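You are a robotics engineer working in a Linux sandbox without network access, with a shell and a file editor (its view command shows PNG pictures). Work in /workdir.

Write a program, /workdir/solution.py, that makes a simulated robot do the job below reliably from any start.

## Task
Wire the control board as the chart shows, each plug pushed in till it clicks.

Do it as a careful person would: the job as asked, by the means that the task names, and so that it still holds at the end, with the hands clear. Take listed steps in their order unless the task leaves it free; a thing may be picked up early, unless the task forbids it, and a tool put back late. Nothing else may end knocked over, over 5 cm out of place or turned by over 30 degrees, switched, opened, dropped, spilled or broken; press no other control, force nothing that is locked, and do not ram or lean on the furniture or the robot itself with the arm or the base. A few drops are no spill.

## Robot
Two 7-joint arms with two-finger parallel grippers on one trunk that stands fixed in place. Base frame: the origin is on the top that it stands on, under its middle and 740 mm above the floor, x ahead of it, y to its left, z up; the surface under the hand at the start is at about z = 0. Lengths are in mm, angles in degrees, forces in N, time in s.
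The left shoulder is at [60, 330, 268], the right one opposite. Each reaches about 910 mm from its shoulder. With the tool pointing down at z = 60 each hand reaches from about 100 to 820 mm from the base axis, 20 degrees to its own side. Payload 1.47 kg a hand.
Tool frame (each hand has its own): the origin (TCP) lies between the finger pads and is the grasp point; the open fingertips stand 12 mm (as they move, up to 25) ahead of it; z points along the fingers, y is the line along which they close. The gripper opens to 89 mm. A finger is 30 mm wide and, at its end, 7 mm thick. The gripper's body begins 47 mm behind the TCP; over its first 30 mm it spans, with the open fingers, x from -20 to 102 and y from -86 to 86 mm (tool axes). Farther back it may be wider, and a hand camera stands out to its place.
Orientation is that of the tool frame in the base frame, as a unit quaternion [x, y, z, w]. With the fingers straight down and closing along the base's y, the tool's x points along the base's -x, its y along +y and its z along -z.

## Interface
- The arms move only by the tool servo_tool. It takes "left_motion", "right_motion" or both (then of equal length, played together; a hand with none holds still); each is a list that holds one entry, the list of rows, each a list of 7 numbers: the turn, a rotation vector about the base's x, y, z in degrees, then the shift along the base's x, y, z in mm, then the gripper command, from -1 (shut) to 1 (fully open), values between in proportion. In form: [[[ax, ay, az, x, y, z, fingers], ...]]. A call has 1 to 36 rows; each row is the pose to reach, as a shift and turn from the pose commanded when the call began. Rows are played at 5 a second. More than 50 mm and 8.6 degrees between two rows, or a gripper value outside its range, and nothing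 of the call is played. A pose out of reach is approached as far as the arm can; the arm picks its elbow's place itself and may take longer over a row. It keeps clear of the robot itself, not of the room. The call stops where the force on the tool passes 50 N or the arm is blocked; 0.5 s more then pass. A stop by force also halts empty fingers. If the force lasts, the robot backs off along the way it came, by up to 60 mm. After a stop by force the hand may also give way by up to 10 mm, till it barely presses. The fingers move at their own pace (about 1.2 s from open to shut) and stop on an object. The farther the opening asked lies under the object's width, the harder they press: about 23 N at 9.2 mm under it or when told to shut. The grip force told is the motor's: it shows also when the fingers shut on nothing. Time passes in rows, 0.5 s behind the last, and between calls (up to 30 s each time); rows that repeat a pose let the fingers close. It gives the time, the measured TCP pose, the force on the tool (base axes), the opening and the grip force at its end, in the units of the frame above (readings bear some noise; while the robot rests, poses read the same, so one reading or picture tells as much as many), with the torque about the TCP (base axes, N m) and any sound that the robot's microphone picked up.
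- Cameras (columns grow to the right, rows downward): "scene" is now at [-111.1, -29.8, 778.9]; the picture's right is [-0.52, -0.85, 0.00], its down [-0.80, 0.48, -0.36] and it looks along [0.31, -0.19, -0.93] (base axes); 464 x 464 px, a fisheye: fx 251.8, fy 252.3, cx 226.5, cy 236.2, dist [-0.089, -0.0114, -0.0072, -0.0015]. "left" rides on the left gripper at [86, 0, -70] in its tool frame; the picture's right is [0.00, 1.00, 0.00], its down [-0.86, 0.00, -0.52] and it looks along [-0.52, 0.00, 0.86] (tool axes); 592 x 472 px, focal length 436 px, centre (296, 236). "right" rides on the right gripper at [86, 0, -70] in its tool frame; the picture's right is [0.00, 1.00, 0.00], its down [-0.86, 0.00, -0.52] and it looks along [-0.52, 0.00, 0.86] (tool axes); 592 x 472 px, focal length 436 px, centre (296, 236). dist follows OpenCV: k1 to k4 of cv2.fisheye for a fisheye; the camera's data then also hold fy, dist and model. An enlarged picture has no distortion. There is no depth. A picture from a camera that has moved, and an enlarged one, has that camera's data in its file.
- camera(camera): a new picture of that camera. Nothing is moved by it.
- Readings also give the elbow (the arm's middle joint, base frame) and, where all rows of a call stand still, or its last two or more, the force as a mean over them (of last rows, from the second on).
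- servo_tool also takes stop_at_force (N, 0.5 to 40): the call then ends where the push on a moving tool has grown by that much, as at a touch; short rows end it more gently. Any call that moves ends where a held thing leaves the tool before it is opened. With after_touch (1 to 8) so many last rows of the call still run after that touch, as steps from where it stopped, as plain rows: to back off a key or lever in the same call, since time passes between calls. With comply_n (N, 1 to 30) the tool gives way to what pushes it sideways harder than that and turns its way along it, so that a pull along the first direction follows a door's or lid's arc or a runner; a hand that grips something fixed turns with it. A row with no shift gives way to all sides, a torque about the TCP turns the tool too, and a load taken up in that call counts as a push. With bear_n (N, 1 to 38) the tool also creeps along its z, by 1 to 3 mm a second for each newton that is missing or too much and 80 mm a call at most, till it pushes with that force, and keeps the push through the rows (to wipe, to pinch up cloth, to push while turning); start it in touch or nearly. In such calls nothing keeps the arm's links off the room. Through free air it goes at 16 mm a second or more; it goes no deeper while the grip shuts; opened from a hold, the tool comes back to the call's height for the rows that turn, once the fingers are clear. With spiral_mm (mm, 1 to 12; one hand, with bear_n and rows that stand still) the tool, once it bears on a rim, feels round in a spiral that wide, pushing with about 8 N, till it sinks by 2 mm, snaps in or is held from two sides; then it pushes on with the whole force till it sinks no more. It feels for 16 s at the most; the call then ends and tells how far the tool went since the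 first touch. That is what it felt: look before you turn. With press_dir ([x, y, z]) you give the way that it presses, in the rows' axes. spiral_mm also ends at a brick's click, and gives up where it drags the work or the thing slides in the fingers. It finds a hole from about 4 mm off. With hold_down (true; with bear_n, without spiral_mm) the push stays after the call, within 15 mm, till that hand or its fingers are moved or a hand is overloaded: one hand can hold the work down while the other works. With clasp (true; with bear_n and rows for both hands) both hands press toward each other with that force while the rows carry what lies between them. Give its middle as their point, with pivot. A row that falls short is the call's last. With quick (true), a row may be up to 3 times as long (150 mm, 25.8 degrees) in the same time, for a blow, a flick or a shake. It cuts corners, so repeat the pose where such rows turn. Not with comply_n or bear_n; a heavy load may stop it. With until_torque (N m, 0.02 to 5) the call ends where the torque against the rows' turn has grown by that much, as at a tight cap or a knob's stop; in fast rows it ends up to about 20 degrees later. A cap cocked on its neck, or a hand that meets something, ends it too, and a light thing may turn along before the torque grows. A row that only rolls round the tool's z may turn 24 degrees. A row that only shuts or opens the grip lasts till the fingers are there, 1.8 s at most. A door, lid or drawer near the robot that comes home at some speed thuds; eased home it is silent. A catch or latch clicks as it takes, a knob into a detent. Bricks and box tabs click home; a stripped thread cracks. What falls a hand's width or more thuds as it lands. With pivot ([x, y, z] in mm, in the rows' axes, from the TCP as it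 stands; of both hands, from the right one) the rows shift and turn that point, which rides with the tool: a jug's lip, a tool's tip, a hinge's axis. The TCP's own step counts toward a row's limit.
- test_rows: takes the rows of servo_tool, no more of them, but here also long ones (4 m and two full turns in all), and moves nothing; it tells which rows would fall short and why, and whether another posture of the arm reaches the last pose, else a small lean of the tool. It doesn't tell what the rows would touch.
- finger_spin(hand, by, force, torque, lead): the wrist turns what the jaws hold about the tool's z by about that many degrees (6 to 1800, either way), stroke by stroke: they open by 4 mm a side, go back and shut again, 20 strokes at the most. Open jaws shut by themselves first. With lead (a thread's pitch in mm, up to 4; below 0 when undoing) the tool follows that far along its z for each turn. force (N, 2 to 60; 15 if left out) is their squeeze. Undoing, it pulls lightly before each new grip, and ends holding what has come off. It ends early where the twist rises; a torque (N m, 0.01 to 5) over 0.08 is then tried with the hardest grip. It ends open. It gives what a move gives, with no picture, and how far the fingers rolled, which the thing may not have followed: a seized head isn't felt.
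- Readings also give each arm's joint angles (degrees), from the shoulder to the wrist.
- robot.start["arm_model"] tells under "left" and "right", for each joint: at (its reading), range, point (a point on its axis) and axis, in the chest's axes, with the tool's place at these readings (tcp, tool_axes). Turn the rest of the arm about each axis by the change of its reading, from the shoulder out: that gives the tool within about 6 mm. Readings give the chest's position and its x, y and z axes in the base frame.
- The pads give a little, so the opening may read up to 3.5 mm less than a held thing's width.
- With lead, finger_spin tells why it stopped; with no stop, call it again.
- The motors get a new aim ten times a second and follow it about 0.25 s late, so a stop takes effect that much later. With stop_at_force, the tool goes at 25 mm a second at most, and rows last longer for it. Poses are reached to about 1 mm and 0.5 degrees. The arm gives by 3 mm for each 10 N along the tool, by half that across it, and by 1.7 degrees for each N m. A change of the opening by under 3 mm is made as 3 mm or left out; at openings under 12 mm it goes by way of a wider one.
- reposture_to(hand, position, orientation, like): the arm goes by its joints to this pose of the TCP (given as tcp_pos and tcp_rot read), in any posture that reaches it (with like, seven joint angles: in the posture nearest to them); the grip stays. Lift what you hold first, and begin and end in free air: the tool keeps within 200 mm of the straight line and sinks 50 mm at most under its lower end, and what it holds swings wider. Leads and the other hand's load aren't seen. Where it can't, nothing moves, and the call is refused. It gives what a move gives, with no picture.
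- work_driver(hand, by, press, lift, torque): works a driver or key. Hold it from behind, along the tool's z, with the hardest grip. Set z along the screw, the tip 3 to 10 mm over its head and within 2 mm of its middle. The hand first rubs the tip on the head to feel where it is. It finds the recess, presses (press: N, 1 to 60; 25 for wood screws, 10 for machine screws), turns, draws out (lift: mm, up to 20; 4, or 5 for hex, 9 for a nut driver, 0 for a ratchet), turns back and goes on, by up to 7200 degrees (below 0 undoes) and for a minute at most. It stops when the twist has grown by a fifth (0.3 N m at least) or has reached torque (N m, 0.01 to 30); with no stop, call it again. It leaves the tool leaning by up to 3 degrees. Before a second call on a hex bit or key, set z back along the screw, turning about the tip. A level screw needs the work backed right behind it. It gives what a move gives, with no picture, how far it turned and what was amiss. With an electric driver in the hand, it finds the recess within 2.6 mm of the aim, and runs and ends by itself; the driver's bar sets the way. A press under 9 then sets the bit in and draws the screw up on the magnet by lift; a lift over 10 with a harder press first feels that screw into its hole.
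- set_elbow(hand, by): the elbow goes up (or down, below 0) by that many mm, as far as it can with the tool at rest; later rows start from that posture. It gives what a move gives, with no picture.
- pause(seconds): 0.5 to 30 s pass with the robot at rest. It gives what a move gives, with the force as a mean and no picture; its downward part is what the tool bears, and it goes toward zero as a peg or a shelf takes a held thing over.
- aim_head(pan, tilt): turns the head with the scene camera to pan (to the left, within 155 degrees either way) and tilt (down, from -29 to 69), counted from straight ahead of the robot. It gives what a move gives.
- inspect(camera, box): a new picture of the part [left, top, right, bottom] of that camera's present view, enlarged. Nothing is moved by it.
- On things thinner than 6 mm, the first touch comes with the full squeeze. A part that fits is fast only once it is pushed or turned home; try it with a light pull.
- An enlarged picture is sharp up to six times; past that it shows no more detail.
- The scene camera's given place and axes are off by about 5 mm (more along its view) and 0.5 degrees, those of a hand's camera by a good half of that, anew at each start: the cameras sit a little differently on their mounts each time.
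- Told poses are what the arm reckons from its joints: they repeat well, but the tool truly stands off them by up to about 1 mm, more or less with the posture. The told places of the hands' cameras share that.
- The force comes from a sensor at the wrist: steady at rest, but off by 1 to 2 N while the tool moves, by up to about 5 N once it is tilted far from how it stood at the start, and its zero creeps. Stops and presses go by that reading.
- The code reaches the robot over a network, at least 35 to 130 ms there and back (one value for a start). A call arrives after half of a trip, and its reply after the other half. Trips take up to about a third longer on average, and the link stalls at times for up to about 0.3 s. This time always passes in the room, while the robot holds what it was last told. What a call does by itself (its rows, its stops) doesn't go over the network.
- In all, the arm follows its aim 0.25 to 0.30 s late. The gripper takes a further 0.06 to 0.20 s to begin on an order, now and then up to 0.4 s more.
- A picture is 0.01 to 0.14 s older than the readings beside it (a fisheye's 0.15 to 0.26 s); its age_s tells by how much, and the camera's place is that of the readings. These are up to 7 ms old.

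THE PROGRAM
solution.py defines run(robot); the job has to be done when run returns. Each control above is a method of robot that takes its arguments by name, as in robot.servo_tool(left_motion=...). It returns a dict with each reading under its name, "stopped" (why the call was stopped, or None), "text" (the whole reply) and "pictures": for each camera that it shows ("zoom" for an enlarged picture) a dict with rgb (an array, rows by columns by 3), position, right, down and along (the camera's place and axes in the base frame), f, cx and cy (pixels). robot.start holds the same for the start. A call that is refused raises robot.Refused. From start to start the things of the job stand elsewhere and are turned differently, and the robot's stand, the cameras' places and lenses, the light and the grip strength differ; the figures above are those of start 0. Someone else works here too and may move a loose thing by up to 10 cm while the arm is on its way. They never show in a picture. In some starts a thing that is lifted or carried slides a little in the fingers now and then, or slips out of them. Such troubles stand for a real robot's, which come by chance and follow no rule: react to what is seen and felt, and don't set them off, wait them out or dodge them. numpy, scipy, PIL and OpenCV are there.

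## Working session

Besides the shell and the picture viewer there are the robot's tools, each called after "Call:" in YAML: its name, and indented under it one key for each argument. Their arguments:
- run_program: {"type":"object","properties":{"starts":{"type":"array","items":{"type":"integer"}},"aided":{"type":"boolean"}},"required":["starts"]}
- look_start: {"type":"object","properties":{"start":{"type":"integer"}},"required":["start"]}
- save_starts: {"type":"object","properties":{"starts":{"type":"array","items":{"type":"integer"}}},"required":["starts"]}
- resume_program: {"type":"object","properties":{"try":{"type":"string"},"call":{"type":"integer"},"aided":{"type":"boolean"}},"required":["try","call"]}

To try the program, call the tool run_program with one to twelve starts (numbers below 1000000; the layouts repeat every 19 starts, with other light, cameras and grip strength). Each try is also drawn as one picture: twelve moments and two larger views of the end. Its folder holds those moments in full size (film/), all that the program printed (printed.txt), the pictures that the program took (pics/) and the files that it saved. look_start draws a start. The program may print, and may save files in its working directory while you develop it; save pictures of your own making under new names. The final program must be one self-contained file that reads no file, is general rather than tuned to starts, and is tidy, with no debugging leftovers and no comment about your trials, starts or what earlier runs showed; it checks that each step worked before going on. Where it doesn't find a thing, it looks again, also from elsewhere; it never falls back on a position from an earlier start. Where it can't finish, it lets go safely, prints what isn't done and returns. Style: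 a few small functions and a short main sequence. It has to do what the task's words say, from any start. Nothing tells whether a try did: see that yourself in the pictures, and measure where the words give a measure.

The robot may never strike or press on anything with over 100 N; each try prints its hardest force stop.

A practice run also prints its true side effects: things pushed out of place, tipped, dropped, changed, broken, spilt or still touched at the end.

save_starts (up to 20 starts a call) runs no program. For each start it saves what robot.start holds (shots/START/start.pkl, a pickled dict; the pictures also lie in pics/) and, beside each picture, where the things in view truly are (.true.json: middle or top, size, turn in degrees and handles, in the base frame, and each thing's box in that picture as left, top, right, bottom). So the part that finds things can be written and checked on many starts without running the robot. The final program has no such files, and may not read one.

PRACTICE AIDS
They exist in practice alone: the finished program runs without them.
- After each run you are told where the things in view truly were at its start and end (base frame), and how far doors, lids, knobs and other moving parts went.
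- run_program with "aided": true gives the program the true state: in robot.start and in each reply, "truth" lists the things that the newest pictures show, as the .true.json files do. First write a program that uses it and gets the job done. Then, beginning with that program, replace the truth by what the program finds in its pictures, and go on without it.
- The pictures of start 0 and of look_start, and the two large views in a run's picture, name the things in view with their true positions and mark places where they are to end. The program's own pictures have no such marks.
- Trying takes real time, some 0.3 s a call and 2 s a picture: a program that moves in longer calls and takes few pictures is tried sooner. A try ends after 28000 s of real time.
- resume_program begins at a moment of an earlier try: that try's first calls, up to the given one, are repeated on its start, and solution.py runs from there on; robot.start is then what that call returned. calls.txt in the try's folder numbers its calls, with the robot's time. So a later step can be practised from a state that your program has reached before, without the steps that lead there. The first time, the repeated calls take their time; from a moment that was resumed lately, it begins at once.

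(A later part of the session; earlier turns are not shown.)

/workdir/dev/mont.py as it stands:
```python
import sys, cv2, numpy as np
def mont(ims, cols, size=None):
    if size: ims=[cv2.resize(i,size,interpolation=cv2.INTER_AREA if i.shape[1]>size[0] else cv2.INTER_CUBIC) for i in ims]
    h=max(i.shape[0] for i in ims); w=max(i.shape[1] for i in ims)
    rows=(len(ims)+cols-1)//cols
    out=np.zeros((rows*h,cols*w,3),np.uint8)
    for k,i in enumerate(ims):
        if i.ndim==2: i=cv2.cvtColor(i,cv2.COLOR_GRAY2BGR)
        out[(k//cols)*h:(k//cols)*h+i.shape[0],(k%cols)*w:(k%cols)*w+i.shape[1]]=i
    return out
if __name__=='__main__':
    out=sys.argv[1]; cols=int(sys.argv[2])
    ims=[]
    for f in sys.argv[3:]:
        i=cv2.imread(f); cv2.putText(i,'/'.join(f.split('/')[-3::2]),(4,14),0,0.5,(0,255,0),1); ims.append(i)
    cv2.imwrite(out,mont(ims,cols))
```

View /workdir/dev/h_a.png

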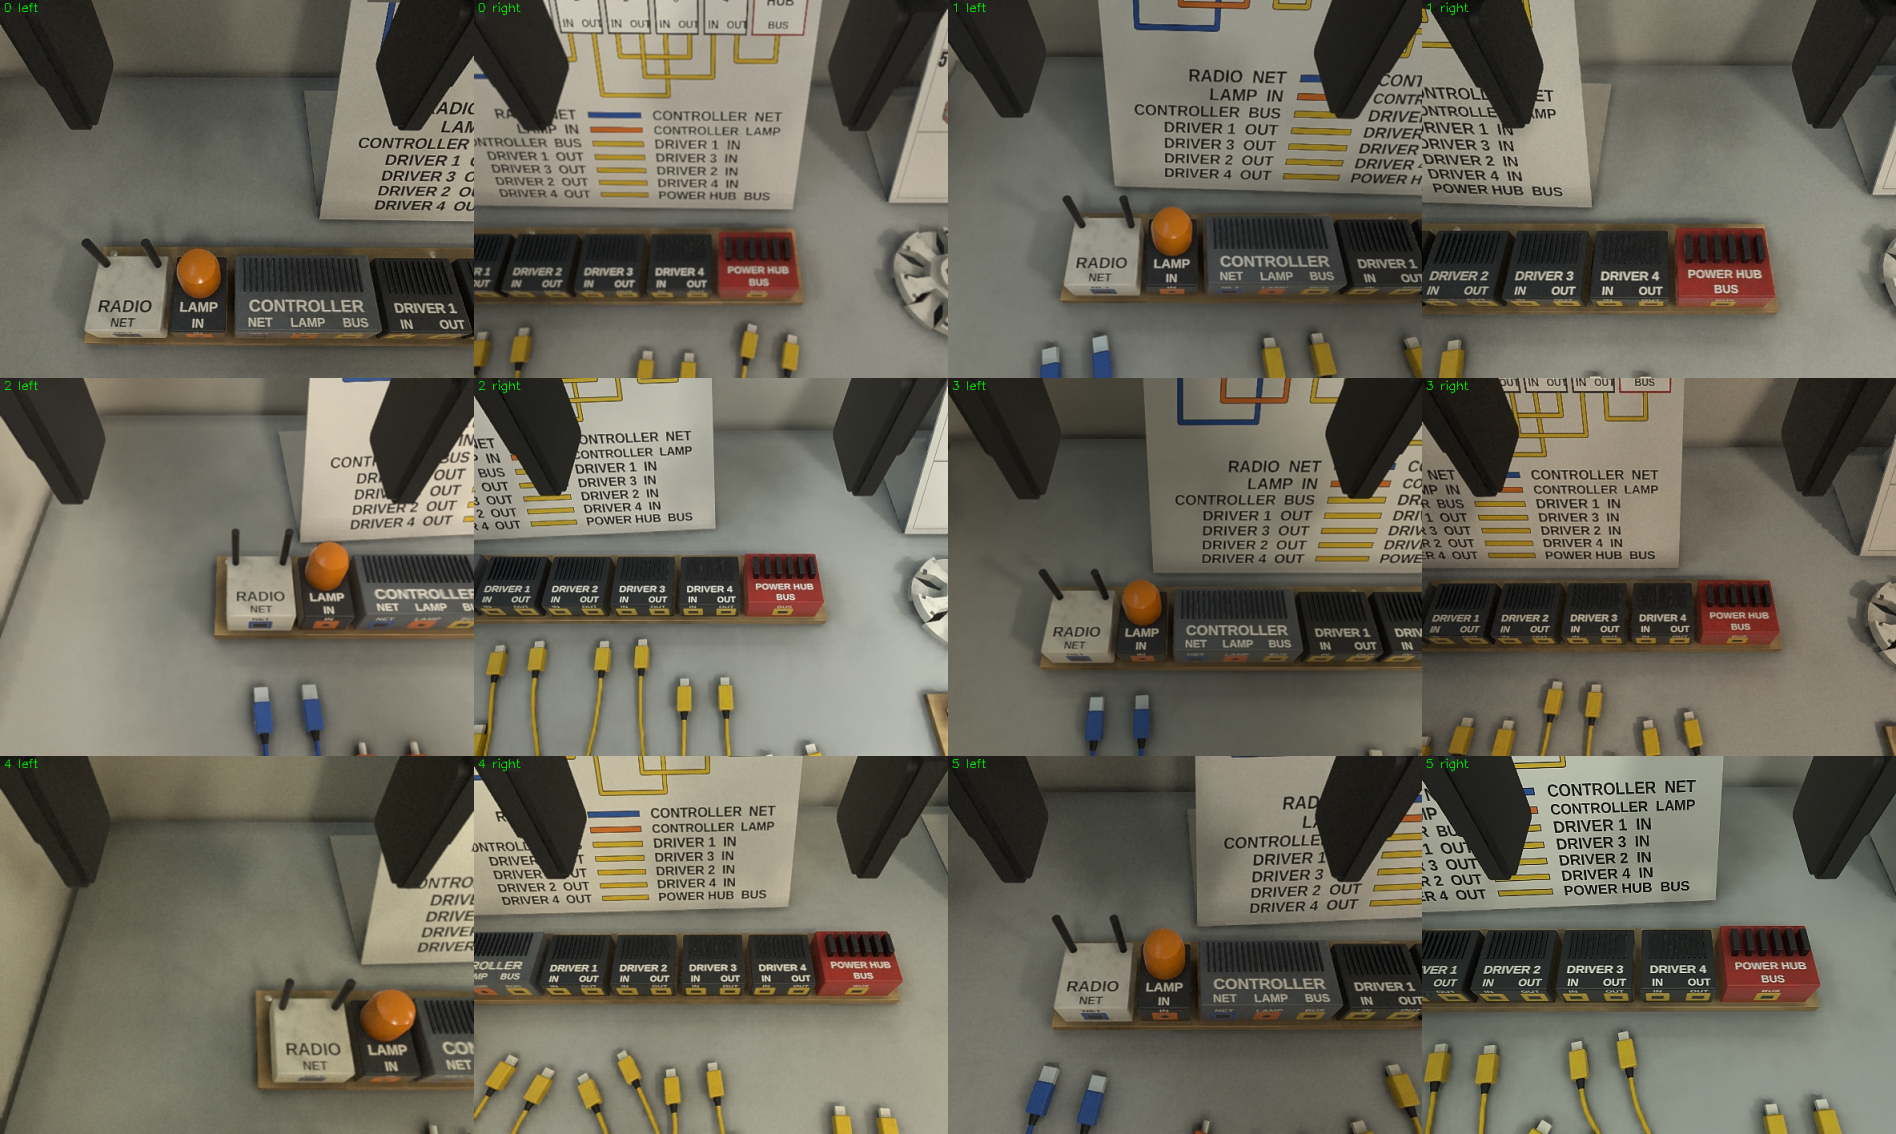

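View /workdir/dev/h_b.png

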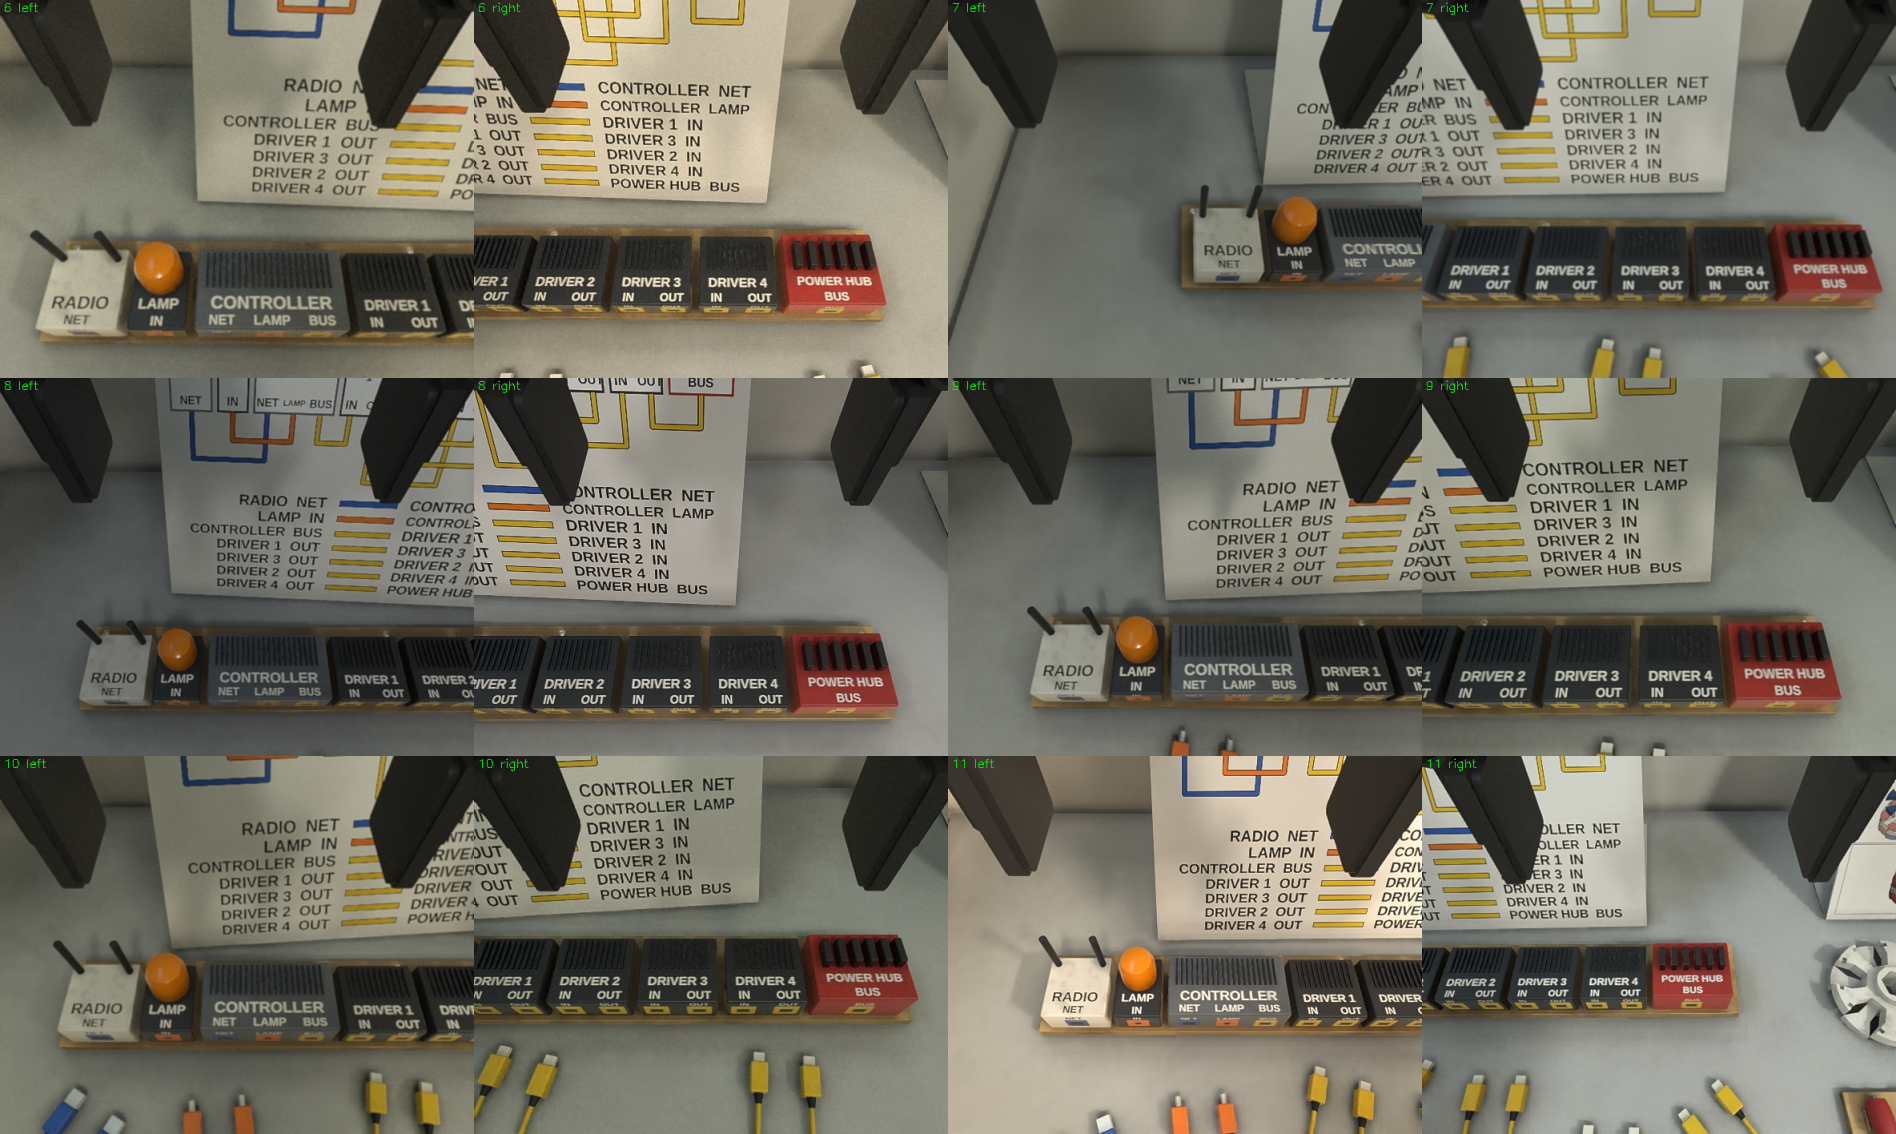

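View /workdir/dev/h_c.png

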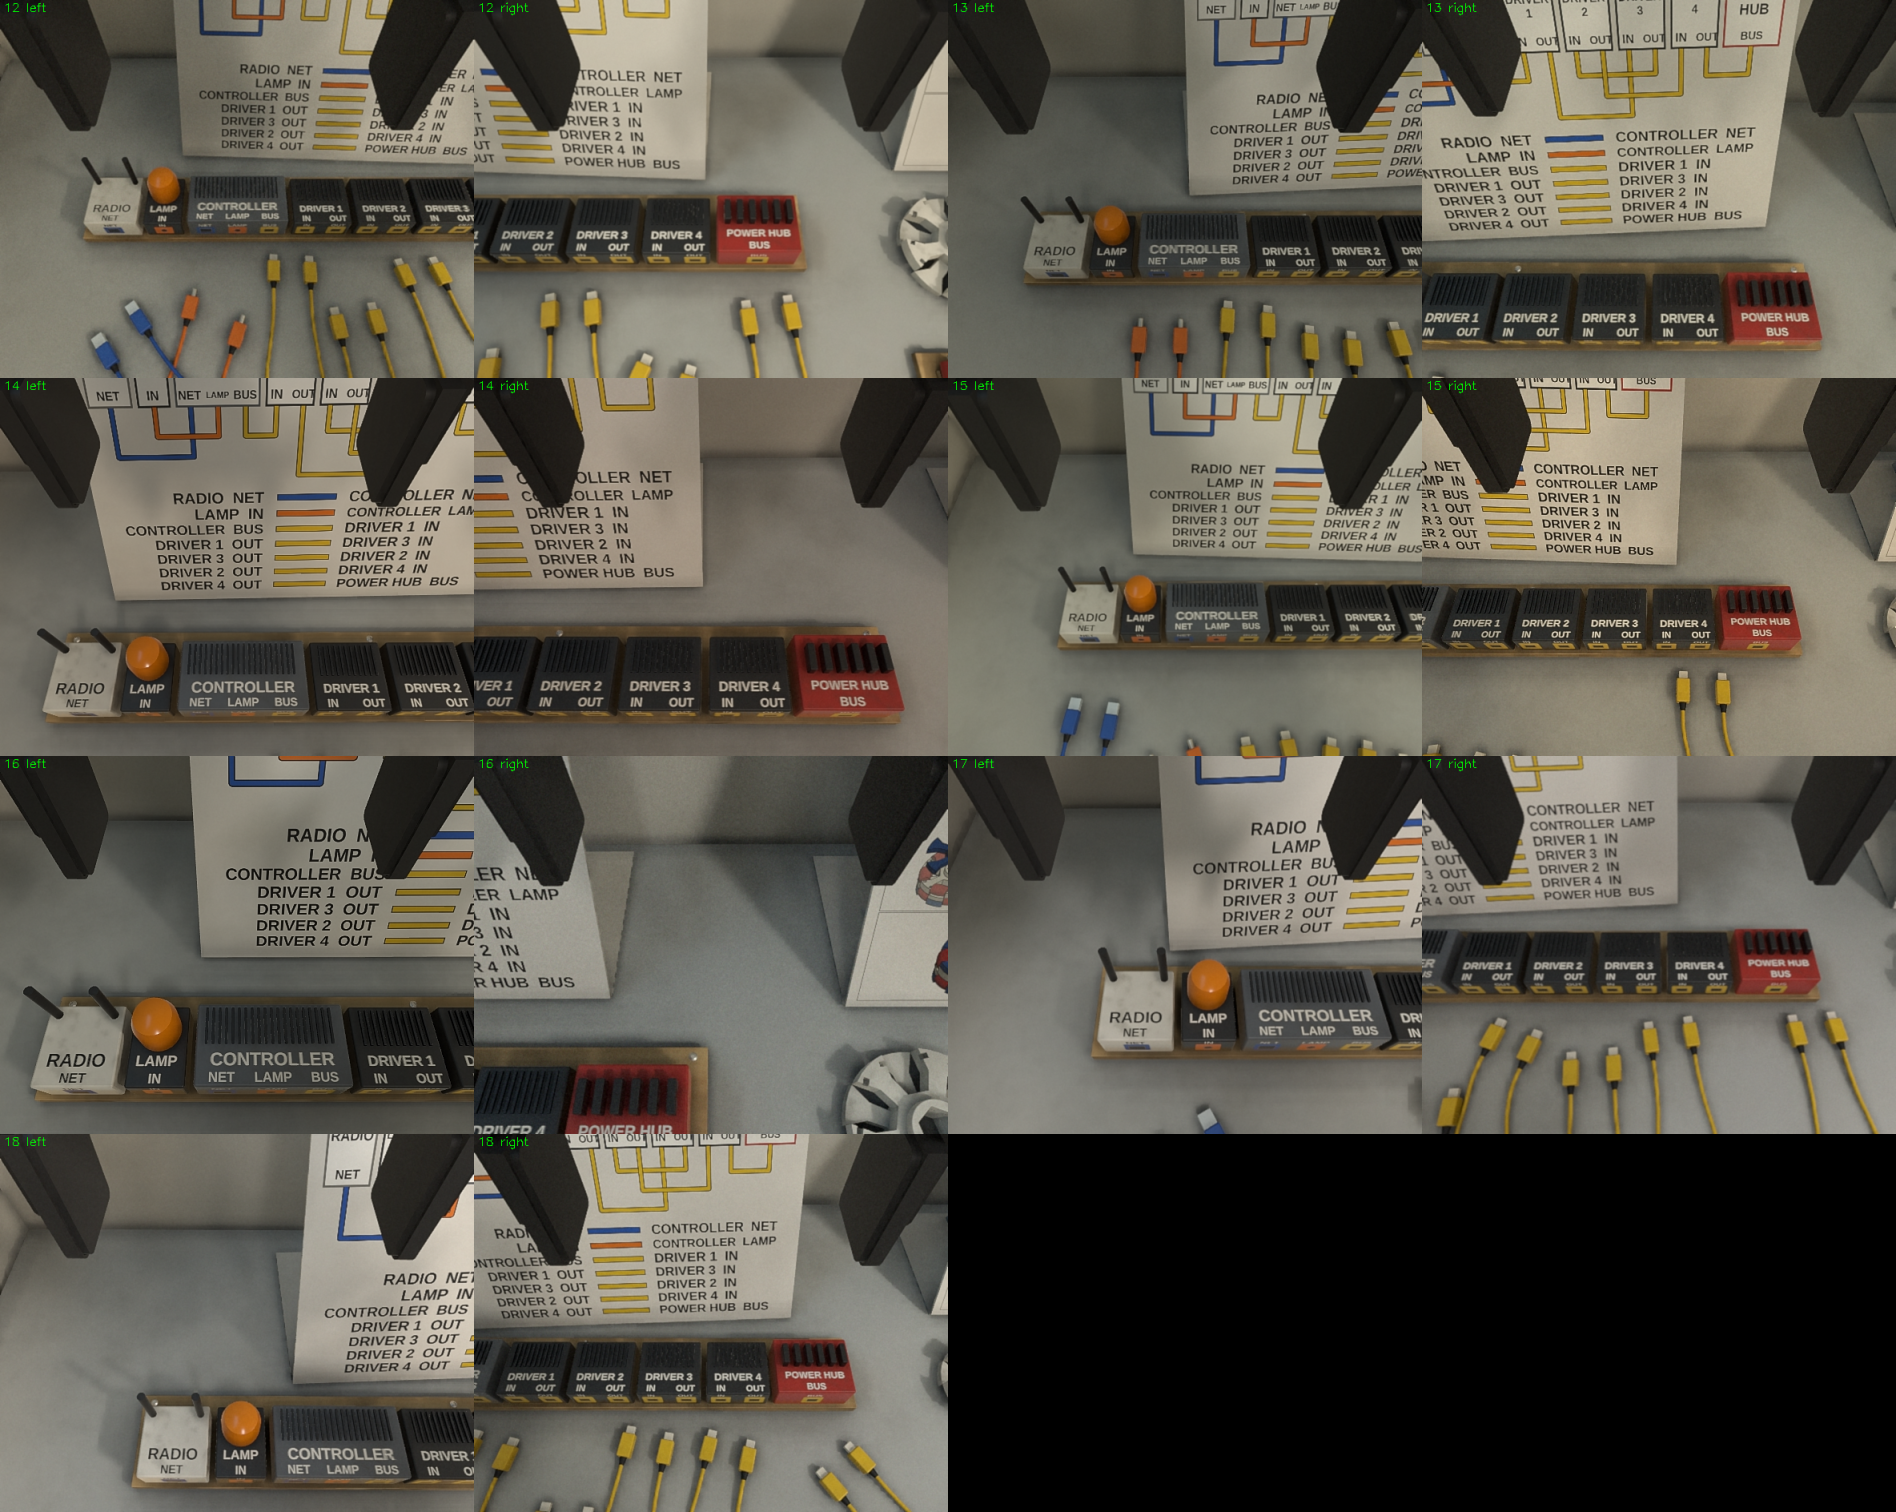

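```bash
cd /workdir; cat > dev/base.py <<'EOF'
import numpy as np, pickle, json
from scipy.spatial.transform import Rotation as Rot
DOWN=Rot.from_quat([0,1,0,0])
def ori(yaw=0,pitch=0):
    # pitch>0: fingers point forward
    return Rot.from_euler('z',yaw,degrees=True)*Rot.from_euler('y',-pitch,degrees=True)*DOWN
class R:
    def __init__(s,robot):
        s.r=robot; s.last=robot.start; s.grip={'left':1,'right':1}; s.n=0; s.log=[]
    def pose(s,h): return np.array(s.last[h+'_tcp_pos'],float),Rot.from_quat(s.last[h+'_tcp_rot'])
    def go(s,h,p,rot=None,g=None,step=40,hold=0,**kw):
        p0,r0=s.pose(h)
        if rot is None: rot=r0
        if g is not None: s.grip[h]=g
        d=np.array(p)-p0; rv=(rot*r0.inv()).as_rotvec(degrees=True)
        n=int(max(1,np.ceil(np.linalg.norm(d)/step),np.ceil(np.linalg.norm(rv)/8)))
        rows=[[*(rv*k/n),*(d*k/n),s.grip[h]] for k in range(1,n+1)]
        rows+= [rows[-1]]*hold
        s.last=s.r.servo_tool(**{h+'_motion':[[list(map(float,r)) for r in rows]]},**kw)
        return s.last
    def rel(s,h,rows,**kw):
        s.last=s.r.servo_tool(**{h+'_motion':[[list(map(float,r)) for r in rows]]},**kw)
        return s.last
    def snap(s,cam,name,box=None):
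        r=s.r.camera(camera=cam) if box is None else s.r.inspect(camera=cam,box=box)
        pickle.dump(r,open(name+'.pkl','wb'))
        return r
    def show(s,h,tag=''):
        l=s.last
        print(tag,l['clock'],l[h+'_tcp_pos'],l[h+'_tcp_rot'],'F',l[h+'_contact_force'],'T',l[h+'_wrist_torque'],'gap',l[h+'_finger_gap'],l[h+'_gripper_force'],l['stopped'],l.get('sound'))
EOF
cat > solution.py <<'EOF'
import sys,os,time
sys.path.insert(0,'/workdir/dev')
def run(robot):
    print(os.getcwd(), os.listdir('.'))
    from base import R,ori,np
    r=R(robot)
    print(robot.start.keys())
    t=time.time()
    x=r.go('right',[330,-200,200],ori(0,0))
    print(time.time()-t); print(x['text']); print(x.keys(), x['pictures'].keys())
    for th in x['truth']: print(th)
    t=time.time()
    x=r.snap('right','a0'); print(time.time()-t); print(x['text']); print(x.keys())
    r.go('right',[330,-210,60],ori(0,0)); r.show('right')
    x=r.snap('right','a1')
    x=r.snap('right','a2',[150,200,450,420]); print(x['text']); print({k:v if k!='rgb' else v.shape for k,v in x['pictures']['zoom'].items()})
    for th in x['truth']: print(th)
    r.go('right',[330,-210,90],ori(0,30)); r.show('right')
    x=r.snap('right','a3')
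    x=r.snap('right','a4',[200,150,400,310])
    r.go('right',[330,-300,200],ori(0,0))
    r.go('left',[300,170,150],ori(0,0)); r.show('left')
    x=r.snap('left','a5')
    r.go('left',[290,170,50],ori(0,0)); r.show('left')
    x=r.snap('left','a6')
    for th in x['truth']: print(th)
    r.go('left',[360,150,70],ori(0,35)); r.show('left')
    x=r.snap('left','a7')
    r.go('left',[360,150,200],ori(0,0)); r.show('left')
    print(robot.aim_head(pan=0,tilt=60)['text'])
    x=r.snap('scene','a8')
    x=r.snap('scene','a9',[120,120,340,320]);print({k:v if k!='rgb' else v.shape for k,v in x['pictures']['zoom'].items()})
EOF
```

```text
(no output)
```

Call:
run_program:
  starts: [0]
  aided: true

```text
start 0: the program ran to its end; ended at 15 s after 19 calls; force stops 0; side effects: none; picture: runs/002_start0/film.png
truly, at the start (base frame, mm): blue network lead middle [211.0, 183.0, 4.0]; orange lamp lead middle [214.0, 129.0, 4.0]; yellow bus lead middle [221.0, 45.0, 3.0]; yellow bus lead middle [195.0, -40.0, 3.0]; yellow bus lead middle [289.0, -88.0, 3.0]; yellow bus plug middle [347.0, -18.0, 6.0], turned -84.0 degrees; yellow bus plug middle [351.0, -60.0, 6.0], turned -84.0 degrees; yellow bus lead middle [241.0, -206.0, 3.0]; yellow bus plug middle [329.0, -189.0, 6.0], turned -93.0 degrees; yellow bus plug middle [327.0, -231.0, 6.0], turned -93.0 degrees; yellow bus lead middle [265.0, -291.0, 3.0]; yellow bus plug middle [355.0, -292.0, 6.0], turned -104.0 degrees; yellow bus plug middle [344.0, -333.0, 6.0], turned -104.0 degrees; wiring chart middle [611.0, -147.0, 133.0], turned -91.0 degrees; white middle plate middle [420.0, -520.0, 15.0], turned -80.0 degrees; left roller board middle [270.0, -515.0, 5.0], turned -90.0 degrees
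truly, at the end (base frame, mm): blue network lead middle [211.0, 183.0, 4.0]; blue network plug middle [287.0, 234.0, 6.0], turned -68.0 degrees; blue network plug middle [301.0, 194.0, 6.0], turned -69.0 degrees; orange lamp lead middle [214.0, 129.0, 4.0]; orange lamp plug middle [300.0, 152.0, 7.0], turned -89.0 degrees; orange lamp plug middle [305.0, 109.0, 6.0], turned -89.0 degrees; yellow bus lead middle [221.0, 45.0, 3.0]; yellow bus plug middle [310.0, 58.0, 6.0], turned -95.0 degrees; yellow bus plug middle [306.0, 16.0, 6.0], turned -95.0 degrees; yellow bus lead middle [195.0, -40.0, 3.0]; yellow bus plug middle [283.0, -21.0, 6.0], turned -91.0 degrees; yellow bus plug middle [282.0, -63.0, 6.0], turned -91.0 degrees; yellow bus lead middle [289.0, -88.0, 3.0]; yellow bus plug middle [347.0, -18.0, 6.0], turned -84.0 degrees; yellow bus plug middle [351.0, -60.0, 6.0], turned -84.0 degrees; yellow bus lead middle [241.0, -206.0, 3.0]
orners': [[248.0, -118.0, 2.0], [270.0, -141.0, 2.0], [328.0, -20.0, 6.0], [323.0, -21.0, 6.0]], 'top_z': 6.0}
{'name': 'yellow bus lead', 'centre': [241.0, -206.0, 3.0], 'corners': [[194.0, -225.0, 2.0], [308.0, -230.0, 6.0], [310.0, -188.0, 6.0], [191.0, -183.0, 2.0]], 'top_z': 6.0}
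{'name': 'yellow bus plug', 'centre': [329.0, -189.0, 6.0], 'size': [14.0, 12.0, 40.0], 'yaw': -93.0, 'tilt': 90, 'foot_top_z': [0.0, 12.0]}
{'name': 'yellow bus plug', 'centre': [327.0, -231.0, 6.0], 'size': [14.0, 12.0, 40.0], 'yaw': -93.0, 'tilt': 90, 'foot_top_z': [0.0, 12.0]}
{'name': 'yellow bus lead', 'centre': [265.0, -291.0, 3.0], 'corners': [[215.0, -300.0, 2.0], [326.0, -328.0, 6.0], [336.0, -287.0, 6.0], [221.0, -259.0, 2.0]], 'top_z': 6.0}
{'name': 'yellow bus plug', 'centre': [355.0, -292.0, 6.0], 'size': [14.0, 12.0, 40.0], 'yaw': -104.0, 'tilt': 90, 'foot_top_z': [0.0, 12.0]}
{'name': 'left roller board', 'centre': [270.0, -515.0, 5.0], 'size': [144.0, 96.0, 11.0], 'yaw': -90.0, 'tilt': 0, 'foot_top_z': [0.0, 11.0]}
{'name': 'white middle plate', 'centre': [420.0, -520.0, 15.0], 'size': [121.0, 121.0, 31.0], 'yaw': -80.0, 'tilt': 0, 'foot_top_z': [0.0, 31.0]}
 10.8 [359.7, 150.0, 69.9] [0.003, 0.954, -0.006, 0.301] F [-0.6, 0.2, -0.3] T [-0.03, -0.11, -0.03] gap 88.7 0.0 None None
 13.6 [361.4, 150.9, 200.3] [0.001, 1.0, 0.001, 0.001] F [-0.1, 0.0, 0.0] T [0.0, -0.02, -0.01] gap 88.7 0.0 None None
clock: 15.0
left_tcp_pos: [361.2, 151.1, 200.3]
left_tcp_rot: [0.001, 1.0, 0.001, 0.001]
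left_contact_force: [0.2, 0.2, -0.2]
left_wrist_torque: [-0.03, 0.02, 0.0]
left_finger_gap: 88.7
left_gripper_force: 0.0
left_joint angles: [39.3, -21.6, -7.9, 142.9, -3.6, 58.6, -146.3]
left_elbow: [19.0, 373.0, 560.1]
right_tcp_pos: [330.6, -300.1, 200.5]
right_tcp_rot: [0.001, 1.0, 0.001, -0.001]
right_contact_force: [0.2, 0.2, 0.0]
right_wrist_torque: [-0.03, 0.03, 0.01]
right_finger_gap: 88.7
right_gripper_force: 0.0
right_joint angles: [57.9, -55.1, -43.1, 153.0, -35.1, 76.3, -140.7]
right_elbow: [-25.9, -534.0, 467.0]
chest position: [-0.0, 0.0, 267.9]
chest axes: [[1.0, 0.0, 0.0], [0.0, 1.0, 0.0], [0.0, 0.0, 1.0]]
head pan, tilt: [0.0, 60.0]
hardest press of base, trunk or arm so far: 32 N
stops so far: 1
{'position': array([-91.6,   0. , 788.5]), 'right': array([ 3.e-04, -1.e+00,  0.e+00]), 'down': array([-8.663e-01, -3.000e-04, -4.996e-01]), 'along': array([ 4.996e-01,  1.000e-04, -8.663e-01]), 'f': 431.8, 'cx': 222.6, 'cy': 271.4, 'age_s': 0.214, 'rgb': (464, 464, 3)}
```

```bash
cd /workdir; ls -R runs | head -80; cut -c1-260 runs/002_start0/printed.txt | head -90; cat runs/002_start0/calls.txt | cut -c1-200
```

```text
runs:
002_start0

runs/002_start0:
a0.pkl
a1.pkl
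a2.pkl
a3.pkl
a4.pkl
a5.pkl
a6.pkl
a7.pkl
a8.pkl
a9.pkl
calls.txt
film
film.png
pics
printed.txt
solution.py

runs/002_start0/film:
00_0s.png
01_0s.png
02_6s.png
03_6s.png
04_6s.png
05_14s.png
06_14s.png
07_15s.png
08_15s.png
09_15s.png
10_15s.png
11_15s.png

runs/002_start0/pics:
000_left.json
000_left.png
000_right.json
000_right.png
000_scene.json
000_scene.png
002_right.json
002_right.png
004_right.json
004_right.png
005_zoom.json
005_zoom.png
007_right.json
007_right.png
008_zoom.json
008_zoom.png
012_left.json
012_left.png
014_left.json
014_left.png
016_left.json
016_left.png
020_scene.json
020_scene.png
021_zoom.json
021_zoom.png
/workdir/runs/002_start0 ['.link', 'solution.py', 'printed.txt', 'pics']
dict_keys(['stopped', 'text', 'clock', 'left_tcp_pos', 'left_tcp_rot', 'left_contact_force', 'left_wrist_torque', 'left_finger_gap', 'left_gripper_force', 'left_joint angles', 'left_elbow', 'right_tcp_pos', 'right_tcp_rot', 'right_contact_force', 'right_wrist_
0.46738147735595703
clock: 1.6
left_tcp_pos: [437.8, 147.7, 266.2]
left_tcp_rot: [0.001, 1.0, 0.002, -0.001]
left_contact_force: [0.1, -0.1, 0.3]
left_wrist_torque: [0.01, 0.02, 0.0]
left_finger_gap: 88.7
left_gripper_force: 0.0
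left_joint angles: [39.7, -11.1, -12.9, 122.1, -2.7, 68.9, -152.0]
left_elbow: [63.1, 343.0, 564.9]
right_tcp_pos: [329.4, -200.4, 200.2]
right_tcp_rot: [0.0, 1.0, -0.001, 0.0]
right_contact_force: [0.7, 0.0, 0.4]
right_wrist_torque: [0.0, 0.1, 0.0]
right_finger_gap: 88.7
right_gripper_force: 0.1
right_joint angles: [73.0, -44.3, -41.3, 149.7, -29.6, 69.3, -127.7]
right_elbow: [42.0, -509.0, 505.1]
right joints allow a turn about the tool's z of: [360.0, -90.0]
chest position: [-0.0, 0.0, 267.9]
chest axes: [[1.0, 0.0, 0.0], [0.0, 1.0, 0.0], [0.0, 0.0, 1.0]]
head pan, tilt: [-31.3, 68.8]
dict_keys(['stopped', 'text', 'clock', 'left_tcp_pos', 'left_tcp_rot', 'left_contact_force', 'left_wrist_torque', 'left_finger_gap', 'left_gripper_force', 'left_joint angles', 'left_elbow', 'right_tcp_pos', 'right_tcp_rot', 'right_contact_force', 'right_wrist_
{'name': 'blue network lead', 'centre': [211.0, 183.0, 4.0], 'corners': [[157.0, 184.0, 6.0], [175.0, 147.0, 6.0], [282.0, 187.0, 6.0], [268.0, 227.0, 6.0]], 'top_z': 7.0}
{'name': 'orange lamp lead', 'centre': [214.0, 129.0, 4.0], 'corners': [[161.0, 147.0, 2.0], [170.0, 106.0, 2.0], [285.0, 109.0, 6.0], [280.0, 152.0, 7.0]], 'top_z': 7.0}
{'name': 'yellow bus lead', 'centre': [221.0, 45.0, 3.0], 'corners': [[173.0, 28.0, 2.0], [287.0, 18.0, 6.0], [291.0, 60.0, 6.0], [172.0, 69.0, 2.0]], 'top_z': 6.0}
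{'name': 'yellow bus lead', 'centre': [195.0, -40.0, 3.0], 'corners': [[145.0, -19.0, 2.0], [149.0, -60.0, 2.0], [263.0, -63.0, 6.0], [264.0, -21.0, 6.0]], 'top_z': 6.0}
{'name': 'yellow bus lead', 'centre': [289.0, -88.0, 3.0], 'corners': [[248.0, -118.0, 2.0], [270.0, -141.0, 2.0], [328.0, -20.0, 6.0], [323.0, -21.0, 6.0]], 'top_z': 6.0}
{'name': 'yellow bus plug', 'centre': [347.0, -18.0, 6.0], 'size': [14.0, 12.0, 40.0], 'yaw': -84.0, 'tilt': 90, 'foot_top_z': [0.0, 12.0]}
{'name': 'yellow bus plug', 'centre': [351.0, -60.0, 6.0], 'size': [14.0, 12.0, 40.0], 'yaw': -84.0, 'tilt': 90, 'foot_top_z': [0.0, 12.0]}
{'name': 'yellow bus lead', 'centre': [241.0, -206.0, 3.0], 'corners': [[194.0, -225.0, 2.0], [308.0, -230.0, 6.0], [310.0, -188.0, 6.0], [191.0, -183.0, 2.0]], 'top_z': 6.0}
{'name': 'yellow bus plug', 'centre': [329.0, -189.0, 6.0], 'size': [14.0, 12.0, 40.0], 'yaw': -93.0, 'tilt': 90, 'foot_top_z': [0.0, 12.0]}
{'name': 'yellow bus plug', 'centre': [327.0, -231.0, 6.0], 'size': [14.0, 12.0, 40.0], 'yaw': -93.0, 'tilt': 90, 'foot_top_z': [0.0, 12.0]}
{'name': 'yellow bus lead', 'centre': [265.0, -291.0, 3.0], 'corners': [[215.0, -300.0, 2.0], [326.0, -328.0, 6.0], [336.0, -287.0, 6.0], [221.0, -259.0, 2.0]], 'top_z': 6.0}
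{'name': 'yellow bus plug', 'centre': [355.0, -292.0, 6.0], 'size': [14.0, 12.0, 40.0], 'yaw': -104.0, 'tilt': 90, 'foot_top_z': [0.0, 12.0]}
{'name': 'yellow bus plug', 'centre': [344.0, -333.0, 6.0], 'size': [14.0, 12.0, 40.0], 'yaw': -104.0, 'tilt': 90, 'foot_top_z': [0.0, 12.0]}
{'name': 'wiring chart', 'centre': [611.0, -147.0, 133.0], 'size': [420.0, 193.0, 265.0], 'yaw': -91.0, 'tilt': 0, 'foot_top_z': [0.0, 265.0]}
{'name': 'left roller board', 'centre': [270.0, -515.0, 5.0], 'size': [144.0, 96.0, 11.0], 'yaw': -90.0, 'tilt': 0, 'foot_top_z': [0.0, 11.0]}
{'name': 'white middle plate', 'centre': [420.0, -520.0, 15.0], 'size': [121.0, 121.0, 31.0], 'yaw': -80.0, 'tilt': 0, 'foot_top_z': [0.0, 31.0]}
0.3945937156677246
taken
dict_keys(['stopped', 'text', 'taken', 'truth', 'pictures'])
 3.0 [330.3, -210.2, 59.8] [0.0, 1.0, -0.001, -0.002] F [0.6, 0.3, 0.1] T [-0.05, 0.1, 0.0] gap 88.7 0.0 None None
1.97 times; it has an f, cx and cy of its own
{'position': array([ 245.3, -210.2,  131.1]), 'right': array([ 0.    ,  1.    , -0.0014]), 'down': array([8.564e-01, 7.000e-04, 5.163e-01]), 'along': array([ 0.5163, -0.0013, -0.8564]), 'f': 861.0, 'cx': 288.1, 'cy': 90.0, 'age_s': 0.027, 'rgb': (472, 592, 3)}
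{'name': 'blue network lead', 'centre': [211.0, 183.0, 4.0], 'corners': [[157.0, 184.0, 6.0], [175.0, 147.0, 6.0], [282.0, 187.0, 6.0], [268.0, 227.0, 6.0]], 'top_z': 7.0}
{'name': 'orange lamp lead', 'centre': [214.0, 129.0, 4.0], 'corners': [[161.0, 147.0, 2.0], [170.0, 106.0, 2.0], [285.0, 109.0, 6.0], [280.0, 152.0, 7.0]], 'top_z': 7.0}
{'name': 'yellow bus lead', 'centre': [221.0, 45.0, 3.0], 'corners': [[173.0, 28.0, 2.0], [287.0, 18.0, 6.0], [291.0, 60.0, 6.0], [172.0, 69.0, 2.0]], 'top_z': 6.0}
{'name': 'yellow bus lead', 'centre': [195.0, -40.0, 3.0], 'corners': [[145.0, -19.0, 2.0], [149.0, -60.0, 2.0], [263.0, -63.0, 6.0], [264.0, -21.0, 6.0]], 'top_z': 6.0}
{'name': 'yellow bus lead', 'centre': [289.0, -88.0, 3.0], 'corners': [[248.0, -118.0, 2.0], [270.0, -141.0, 2.0], [328.0, -20.0, 6.0], [323.0, -21.0, 6.0]], 'top_z': 6.0}
{'name': 'yellow bus lead', 'centre': [241.0, -206.0, 3.0], 'corners': [[194.0, -225.0, 2.0], [308.0, -230.0, 6.0], [310.0, -188.0, 6.0], [191.0, -183.0, 2.0]], 'top_z': 6.0}
{'name': 'yellow bus plug', 'centre': [329.0, -189.0, 6.0], 'size': [14.0, 12.0, 40.0], 'yaw': -93.0, 'tilt': 90, 'foot_top_z': [0.0, 12.0]}
{'name': 'yellow bus plug', 'centre': [327.0, -231.0, 6.0], 'size': [14.0, 12.0, 40.0], 'yaw': -93.0, 'tilt': 90, 'foot_top_z': [0.0, 12.0]}
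{'name': 'yellow bus lead', 'centre': [265.0, -291.0, 3.0], 'corners': [[215.0, -300.0, 2.0], [326.0, -328.0, 6.0], [336.0, -287.0, 6.0], [221.0, -259.0, 2.0]], 'top_z': 6.0}
{'name': 'yellow bus plug', 'centre': [355.0, -292.0, 6.0], 'size': [14.0, 12.0, 40.0], 'yaw': -104.0, 'tilt': 90, 'foot_top_z': [0.0, 12.0]}
{'name': 'wiring chart', 'centre': [611.0, -147.0, 133.0], 'size': [420.0, 193.0, 265.0], 'yaw': -91.0, 'tilt': 0, 'foot_top_z': [0.0, 265.0]}
{'name': 'left roller board', 'centre': [270.0, -515.0, 5.0], 'size': [144.0, 96.0, 11.0], 'yaw': -90.0, 'tilt': 0, 'foot_top_z': [0.0, 11.0]}
{'name': 'white middle plate', 'centre': [420.0, -520.0, 15.0], 'size': [121.0, 121.0, 31.0], 'yaw': -80.0, 'tilt': 0, 'foot_top_z': [0.0, 31.0]}
 4.5 [329.8, -209.4, 89.6] [0.0, 0.965, 0.002, 0.261] F [-0.2, 1.8, 0.1] T [-0.23, -0.01, -0.13] gap 88.7 0.1 None None
 7.6 [351.3, 160.7, 191.5] [0.003, 1.0, 0.004, -0.002] F [-0.3, 0.1, -0.6] T [0.0, -0.04, 0.0] gap 88.7 0.0 stopped in row 5 (left hand): the arm was blocked; the commanded pose is now the measured one None
 9.0 [290.8, 170.5, 51.4] [-0.002, 1.0, 0.004, 0.0] F [0.0, 0.1, 0.0] T [-0.01, -0.01, 0.0] gap 88.7 0.0 None None
{'name': 'blue network lead', 'centre': [211.0, 183.0, 4.0], 'corners': [[157.0, 184.0, 6.0], [175.0, 147.0, 6.0], [282.0, 187.0, 6.0], [268.0, 227.0, 6.0]], 'top_z': 7.0}
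{'name': 'blue network plug', 'centre': [287.0, 234.0, 6.0], 'size': [14.0, 12.0, 44.0], 'yaw': -68.0, 'tilt': 90, 'foot_top_z': [0.0, 12.0]}
{'name': 'blue network plug', 'centre': [301.0, 194.0, 6.0], 'size': [14.0, 12.0, 44.0], 'yaw': -69.0, 'tilt': 90, 'foot_top_z': [0.0, 12.0]}
{'name': 'orange lamp lead', 'centre': [214.0, 129.0, 4.0], 'corners': [[161.0, 147.0, 2.0], [170.0, 106.0, 2.0], [285.0, 109.0, 6.0], [280.0, 152.0, 7.0]], 'top_z': 7.0}
{'name': 'orange lamp plug', 'centre': [300.0, 152.0, 7.0], 'size': [14.0, 12.0, 42.0], 'yaw': -89.0, 'tilt': 87, 'foot_top_z': [0.0, 14.0]}
{'name': 'orange lamp plug', 'centre': [305.0, 109.0, 6.0], 'size': [14.0, 12.0, 42.0], 'yaw': -89.0, 'tilt': 90, 'foot_top_z': [0.0, 12.0]}
{'name': 'yellow bus lead', 'centre': [221.0, 45.0, 3.0], 'corners': [[173.0, 28.0, 2.0], [287.0, 18.0, 6.0], [291.0, 60.0, 6.0], [172.0, 69.0, 2.0]], 'top_z': 6.0}
{'name': 'yellow bus lead', 'centre': [195.0, -40.0, 3.0], 'corners': [[145.0, -19.0, 2.0], [149.0, -60.0, 2.0], [263.0, -63.0, 6.0], [264.0, -21.0, 6.0]], 'top_z': 6.0}
{'name': 'yellow bus lead', 'centre': [289.0, -88.0, 3.0], 'corners': [[248.0, -118.0, 2.0], [270.0, -141.0, 2.0], [328.0, -20.0, 6.0], [323.0, -21.0, 6.0]], 'top_z': 6.0}
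{'name': 'yellow bus lead', 'centre': [241.0, -206.0, 3.0], 'corners': [[194.0, -225.0, 2.0], [308.0, -230.0, 6.0], [310.0, -188.0, 6.0], [191.0, -183.0, 2.0]], 'top_z': 6.0}
{'name': 'yellow bus plug', 'centre': [329.0, -189.0, 6.0], 'size': [14.0, 12.0, 40.0], 'yaw': -93.0, 'tilt': 90, 'foot_top_z': [0.0, 12.0]}
{'name': 'yellow bus plug', 'centre': [327.0, -231.0, 6.0], 'size': [14.0, 12.0, 40.0], 'yaw': -93.0, 'tilt': 90, 'foot_top_z': [0.0, 12.0]}
{'name': 'yellow bus lead', 'centre': [265.0, -291.0, 3.0], 'corners': [[215.0, -300.0, 2.0], [326.0, -328.0, 6.0], [336.0, -287.0, 6.0], [221.0, -259.0, 2.0]], 'top_z': 6.0}
{'name': 'yellow bus plug', 'centre': [355.0, -292.0, 6.0], 'size': [14.0, 12.0, 40.0], 'yaw': -104.0, 'tilt': 90, 'foot_top_z': [0.0, 12.0]}
{'name': 'left roller board', 'centre': [270.0, -515.0, 5.0], 'size': [144.0, 96.0, 11.0], 'yaw': -90.0, 'tilt': 0, 'foot_top_z': [0.0, 11.0]}
{'name': 'white middle plate', 'centre': [420.0, -520.0, 15.0], 'size': [121.0, 121.0, 31.0], 'yaw': -80.0, 'tilt': 0, 'foot_top_z': [0.0, 31.0]}
 10.8 [359.7, 150.0, 69.9] [0.003, 0.954, -0.006, 0.301] F [-0.6, 0.2, -0.3] T [-0.03, -0.11, -0.03] gap 88.7 0.0 None None
 13.6 [361.4, 150.9, 200.3] [0.001, 1.0, 0.001, 0.001] F [-0.1, 0.0, 0.0] T [0.0, -0.02, -0.01] gap 88.7 0.0 None None
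clock: 15.0
left_tcp_pos: [361.2, 151.1, 200.3]
left_tcp_rot: [0.001, 1.0, 0.001, 0.001]
left_contact_force: [0.2, 0.2, -0.2]
left_wrist_torque: [-0.03, 0.02, 0.0]
left_finger_gap: 88.7
left_gripper_force: 0.0
left_joint angles: [39.3, -21.6, -7.9, 142.9, -3.6, 58.6, -146.3]
left_elbow: [19.0, 373.0, 560.1]
1 1.6 s servo_tool
2 1.6 s camera
3 3.0 s servo_tool
4 3.1 s camera
5 3.2 s inspect
6 4.5 s servo_tool
7 4.6 s camera
8 4.7 s inspect
9 6.1 s servo_tool
10 7.6 s servo_tool
11 7.7 s camera
12 9.0 s servo_tool
13 9.1 s camera
14 10.8 s servo_tool
15 10.9 s camera
16 13.6 s servo_tool
17 15.0 s aim_head
18 15.1 s camera
19 15.1 s inspect
```

View /workdir/runs/002_start0/film.png

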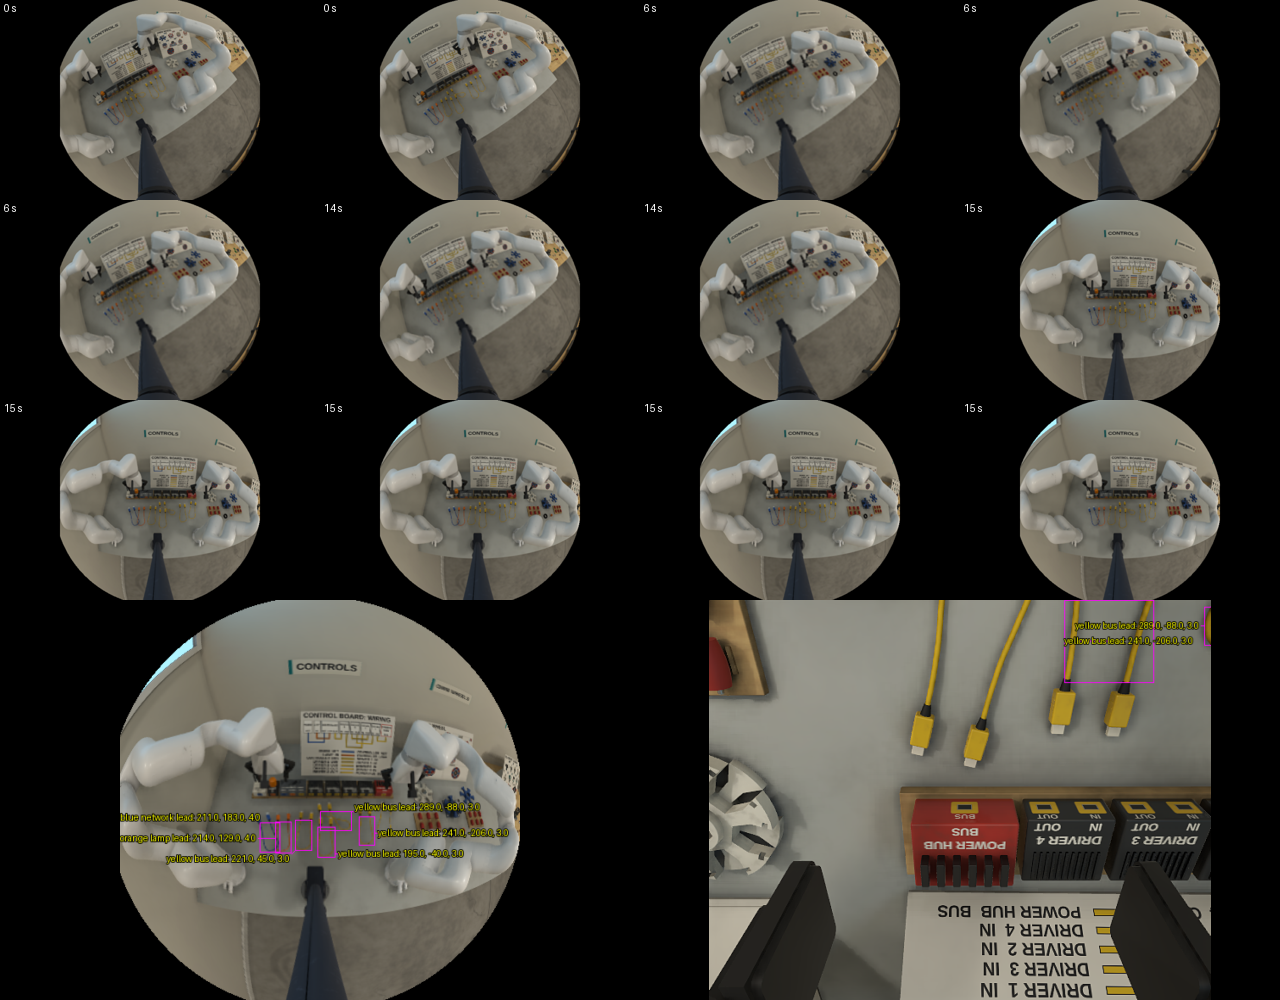

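```bash
cd /workdir; cat > dev/flip.py <<'EOF'
import sys,cv2
sys.path.insert(0,'/workdir/dev')
from mont import mont
out=sys.argv[1]; cols=int(sys.argv[2]); ims=[]
for f in sys.argv[3:]:
    i=cv2.imread(f)
    if i.shape[:2]!=(464,464): i=i[::-1,::-1].copy()
    cv2.putText(i,f.split('/')[-1],(4,14),0,0.5,(0,255,0),1); ims.append(i)
cv2.imwrite(out,mont(ims,cols))
EOF
cd runs/002_start0/pics; python3 /workdir/dev/flip.py /workdir/dev/v.png 3 002_right.png 004_right.png 005_zoom.png 007_right.png 008_zoom.png 012_left.png 014_left.png 016_left.png 021_zoom.png
```

```text
(no output)
```

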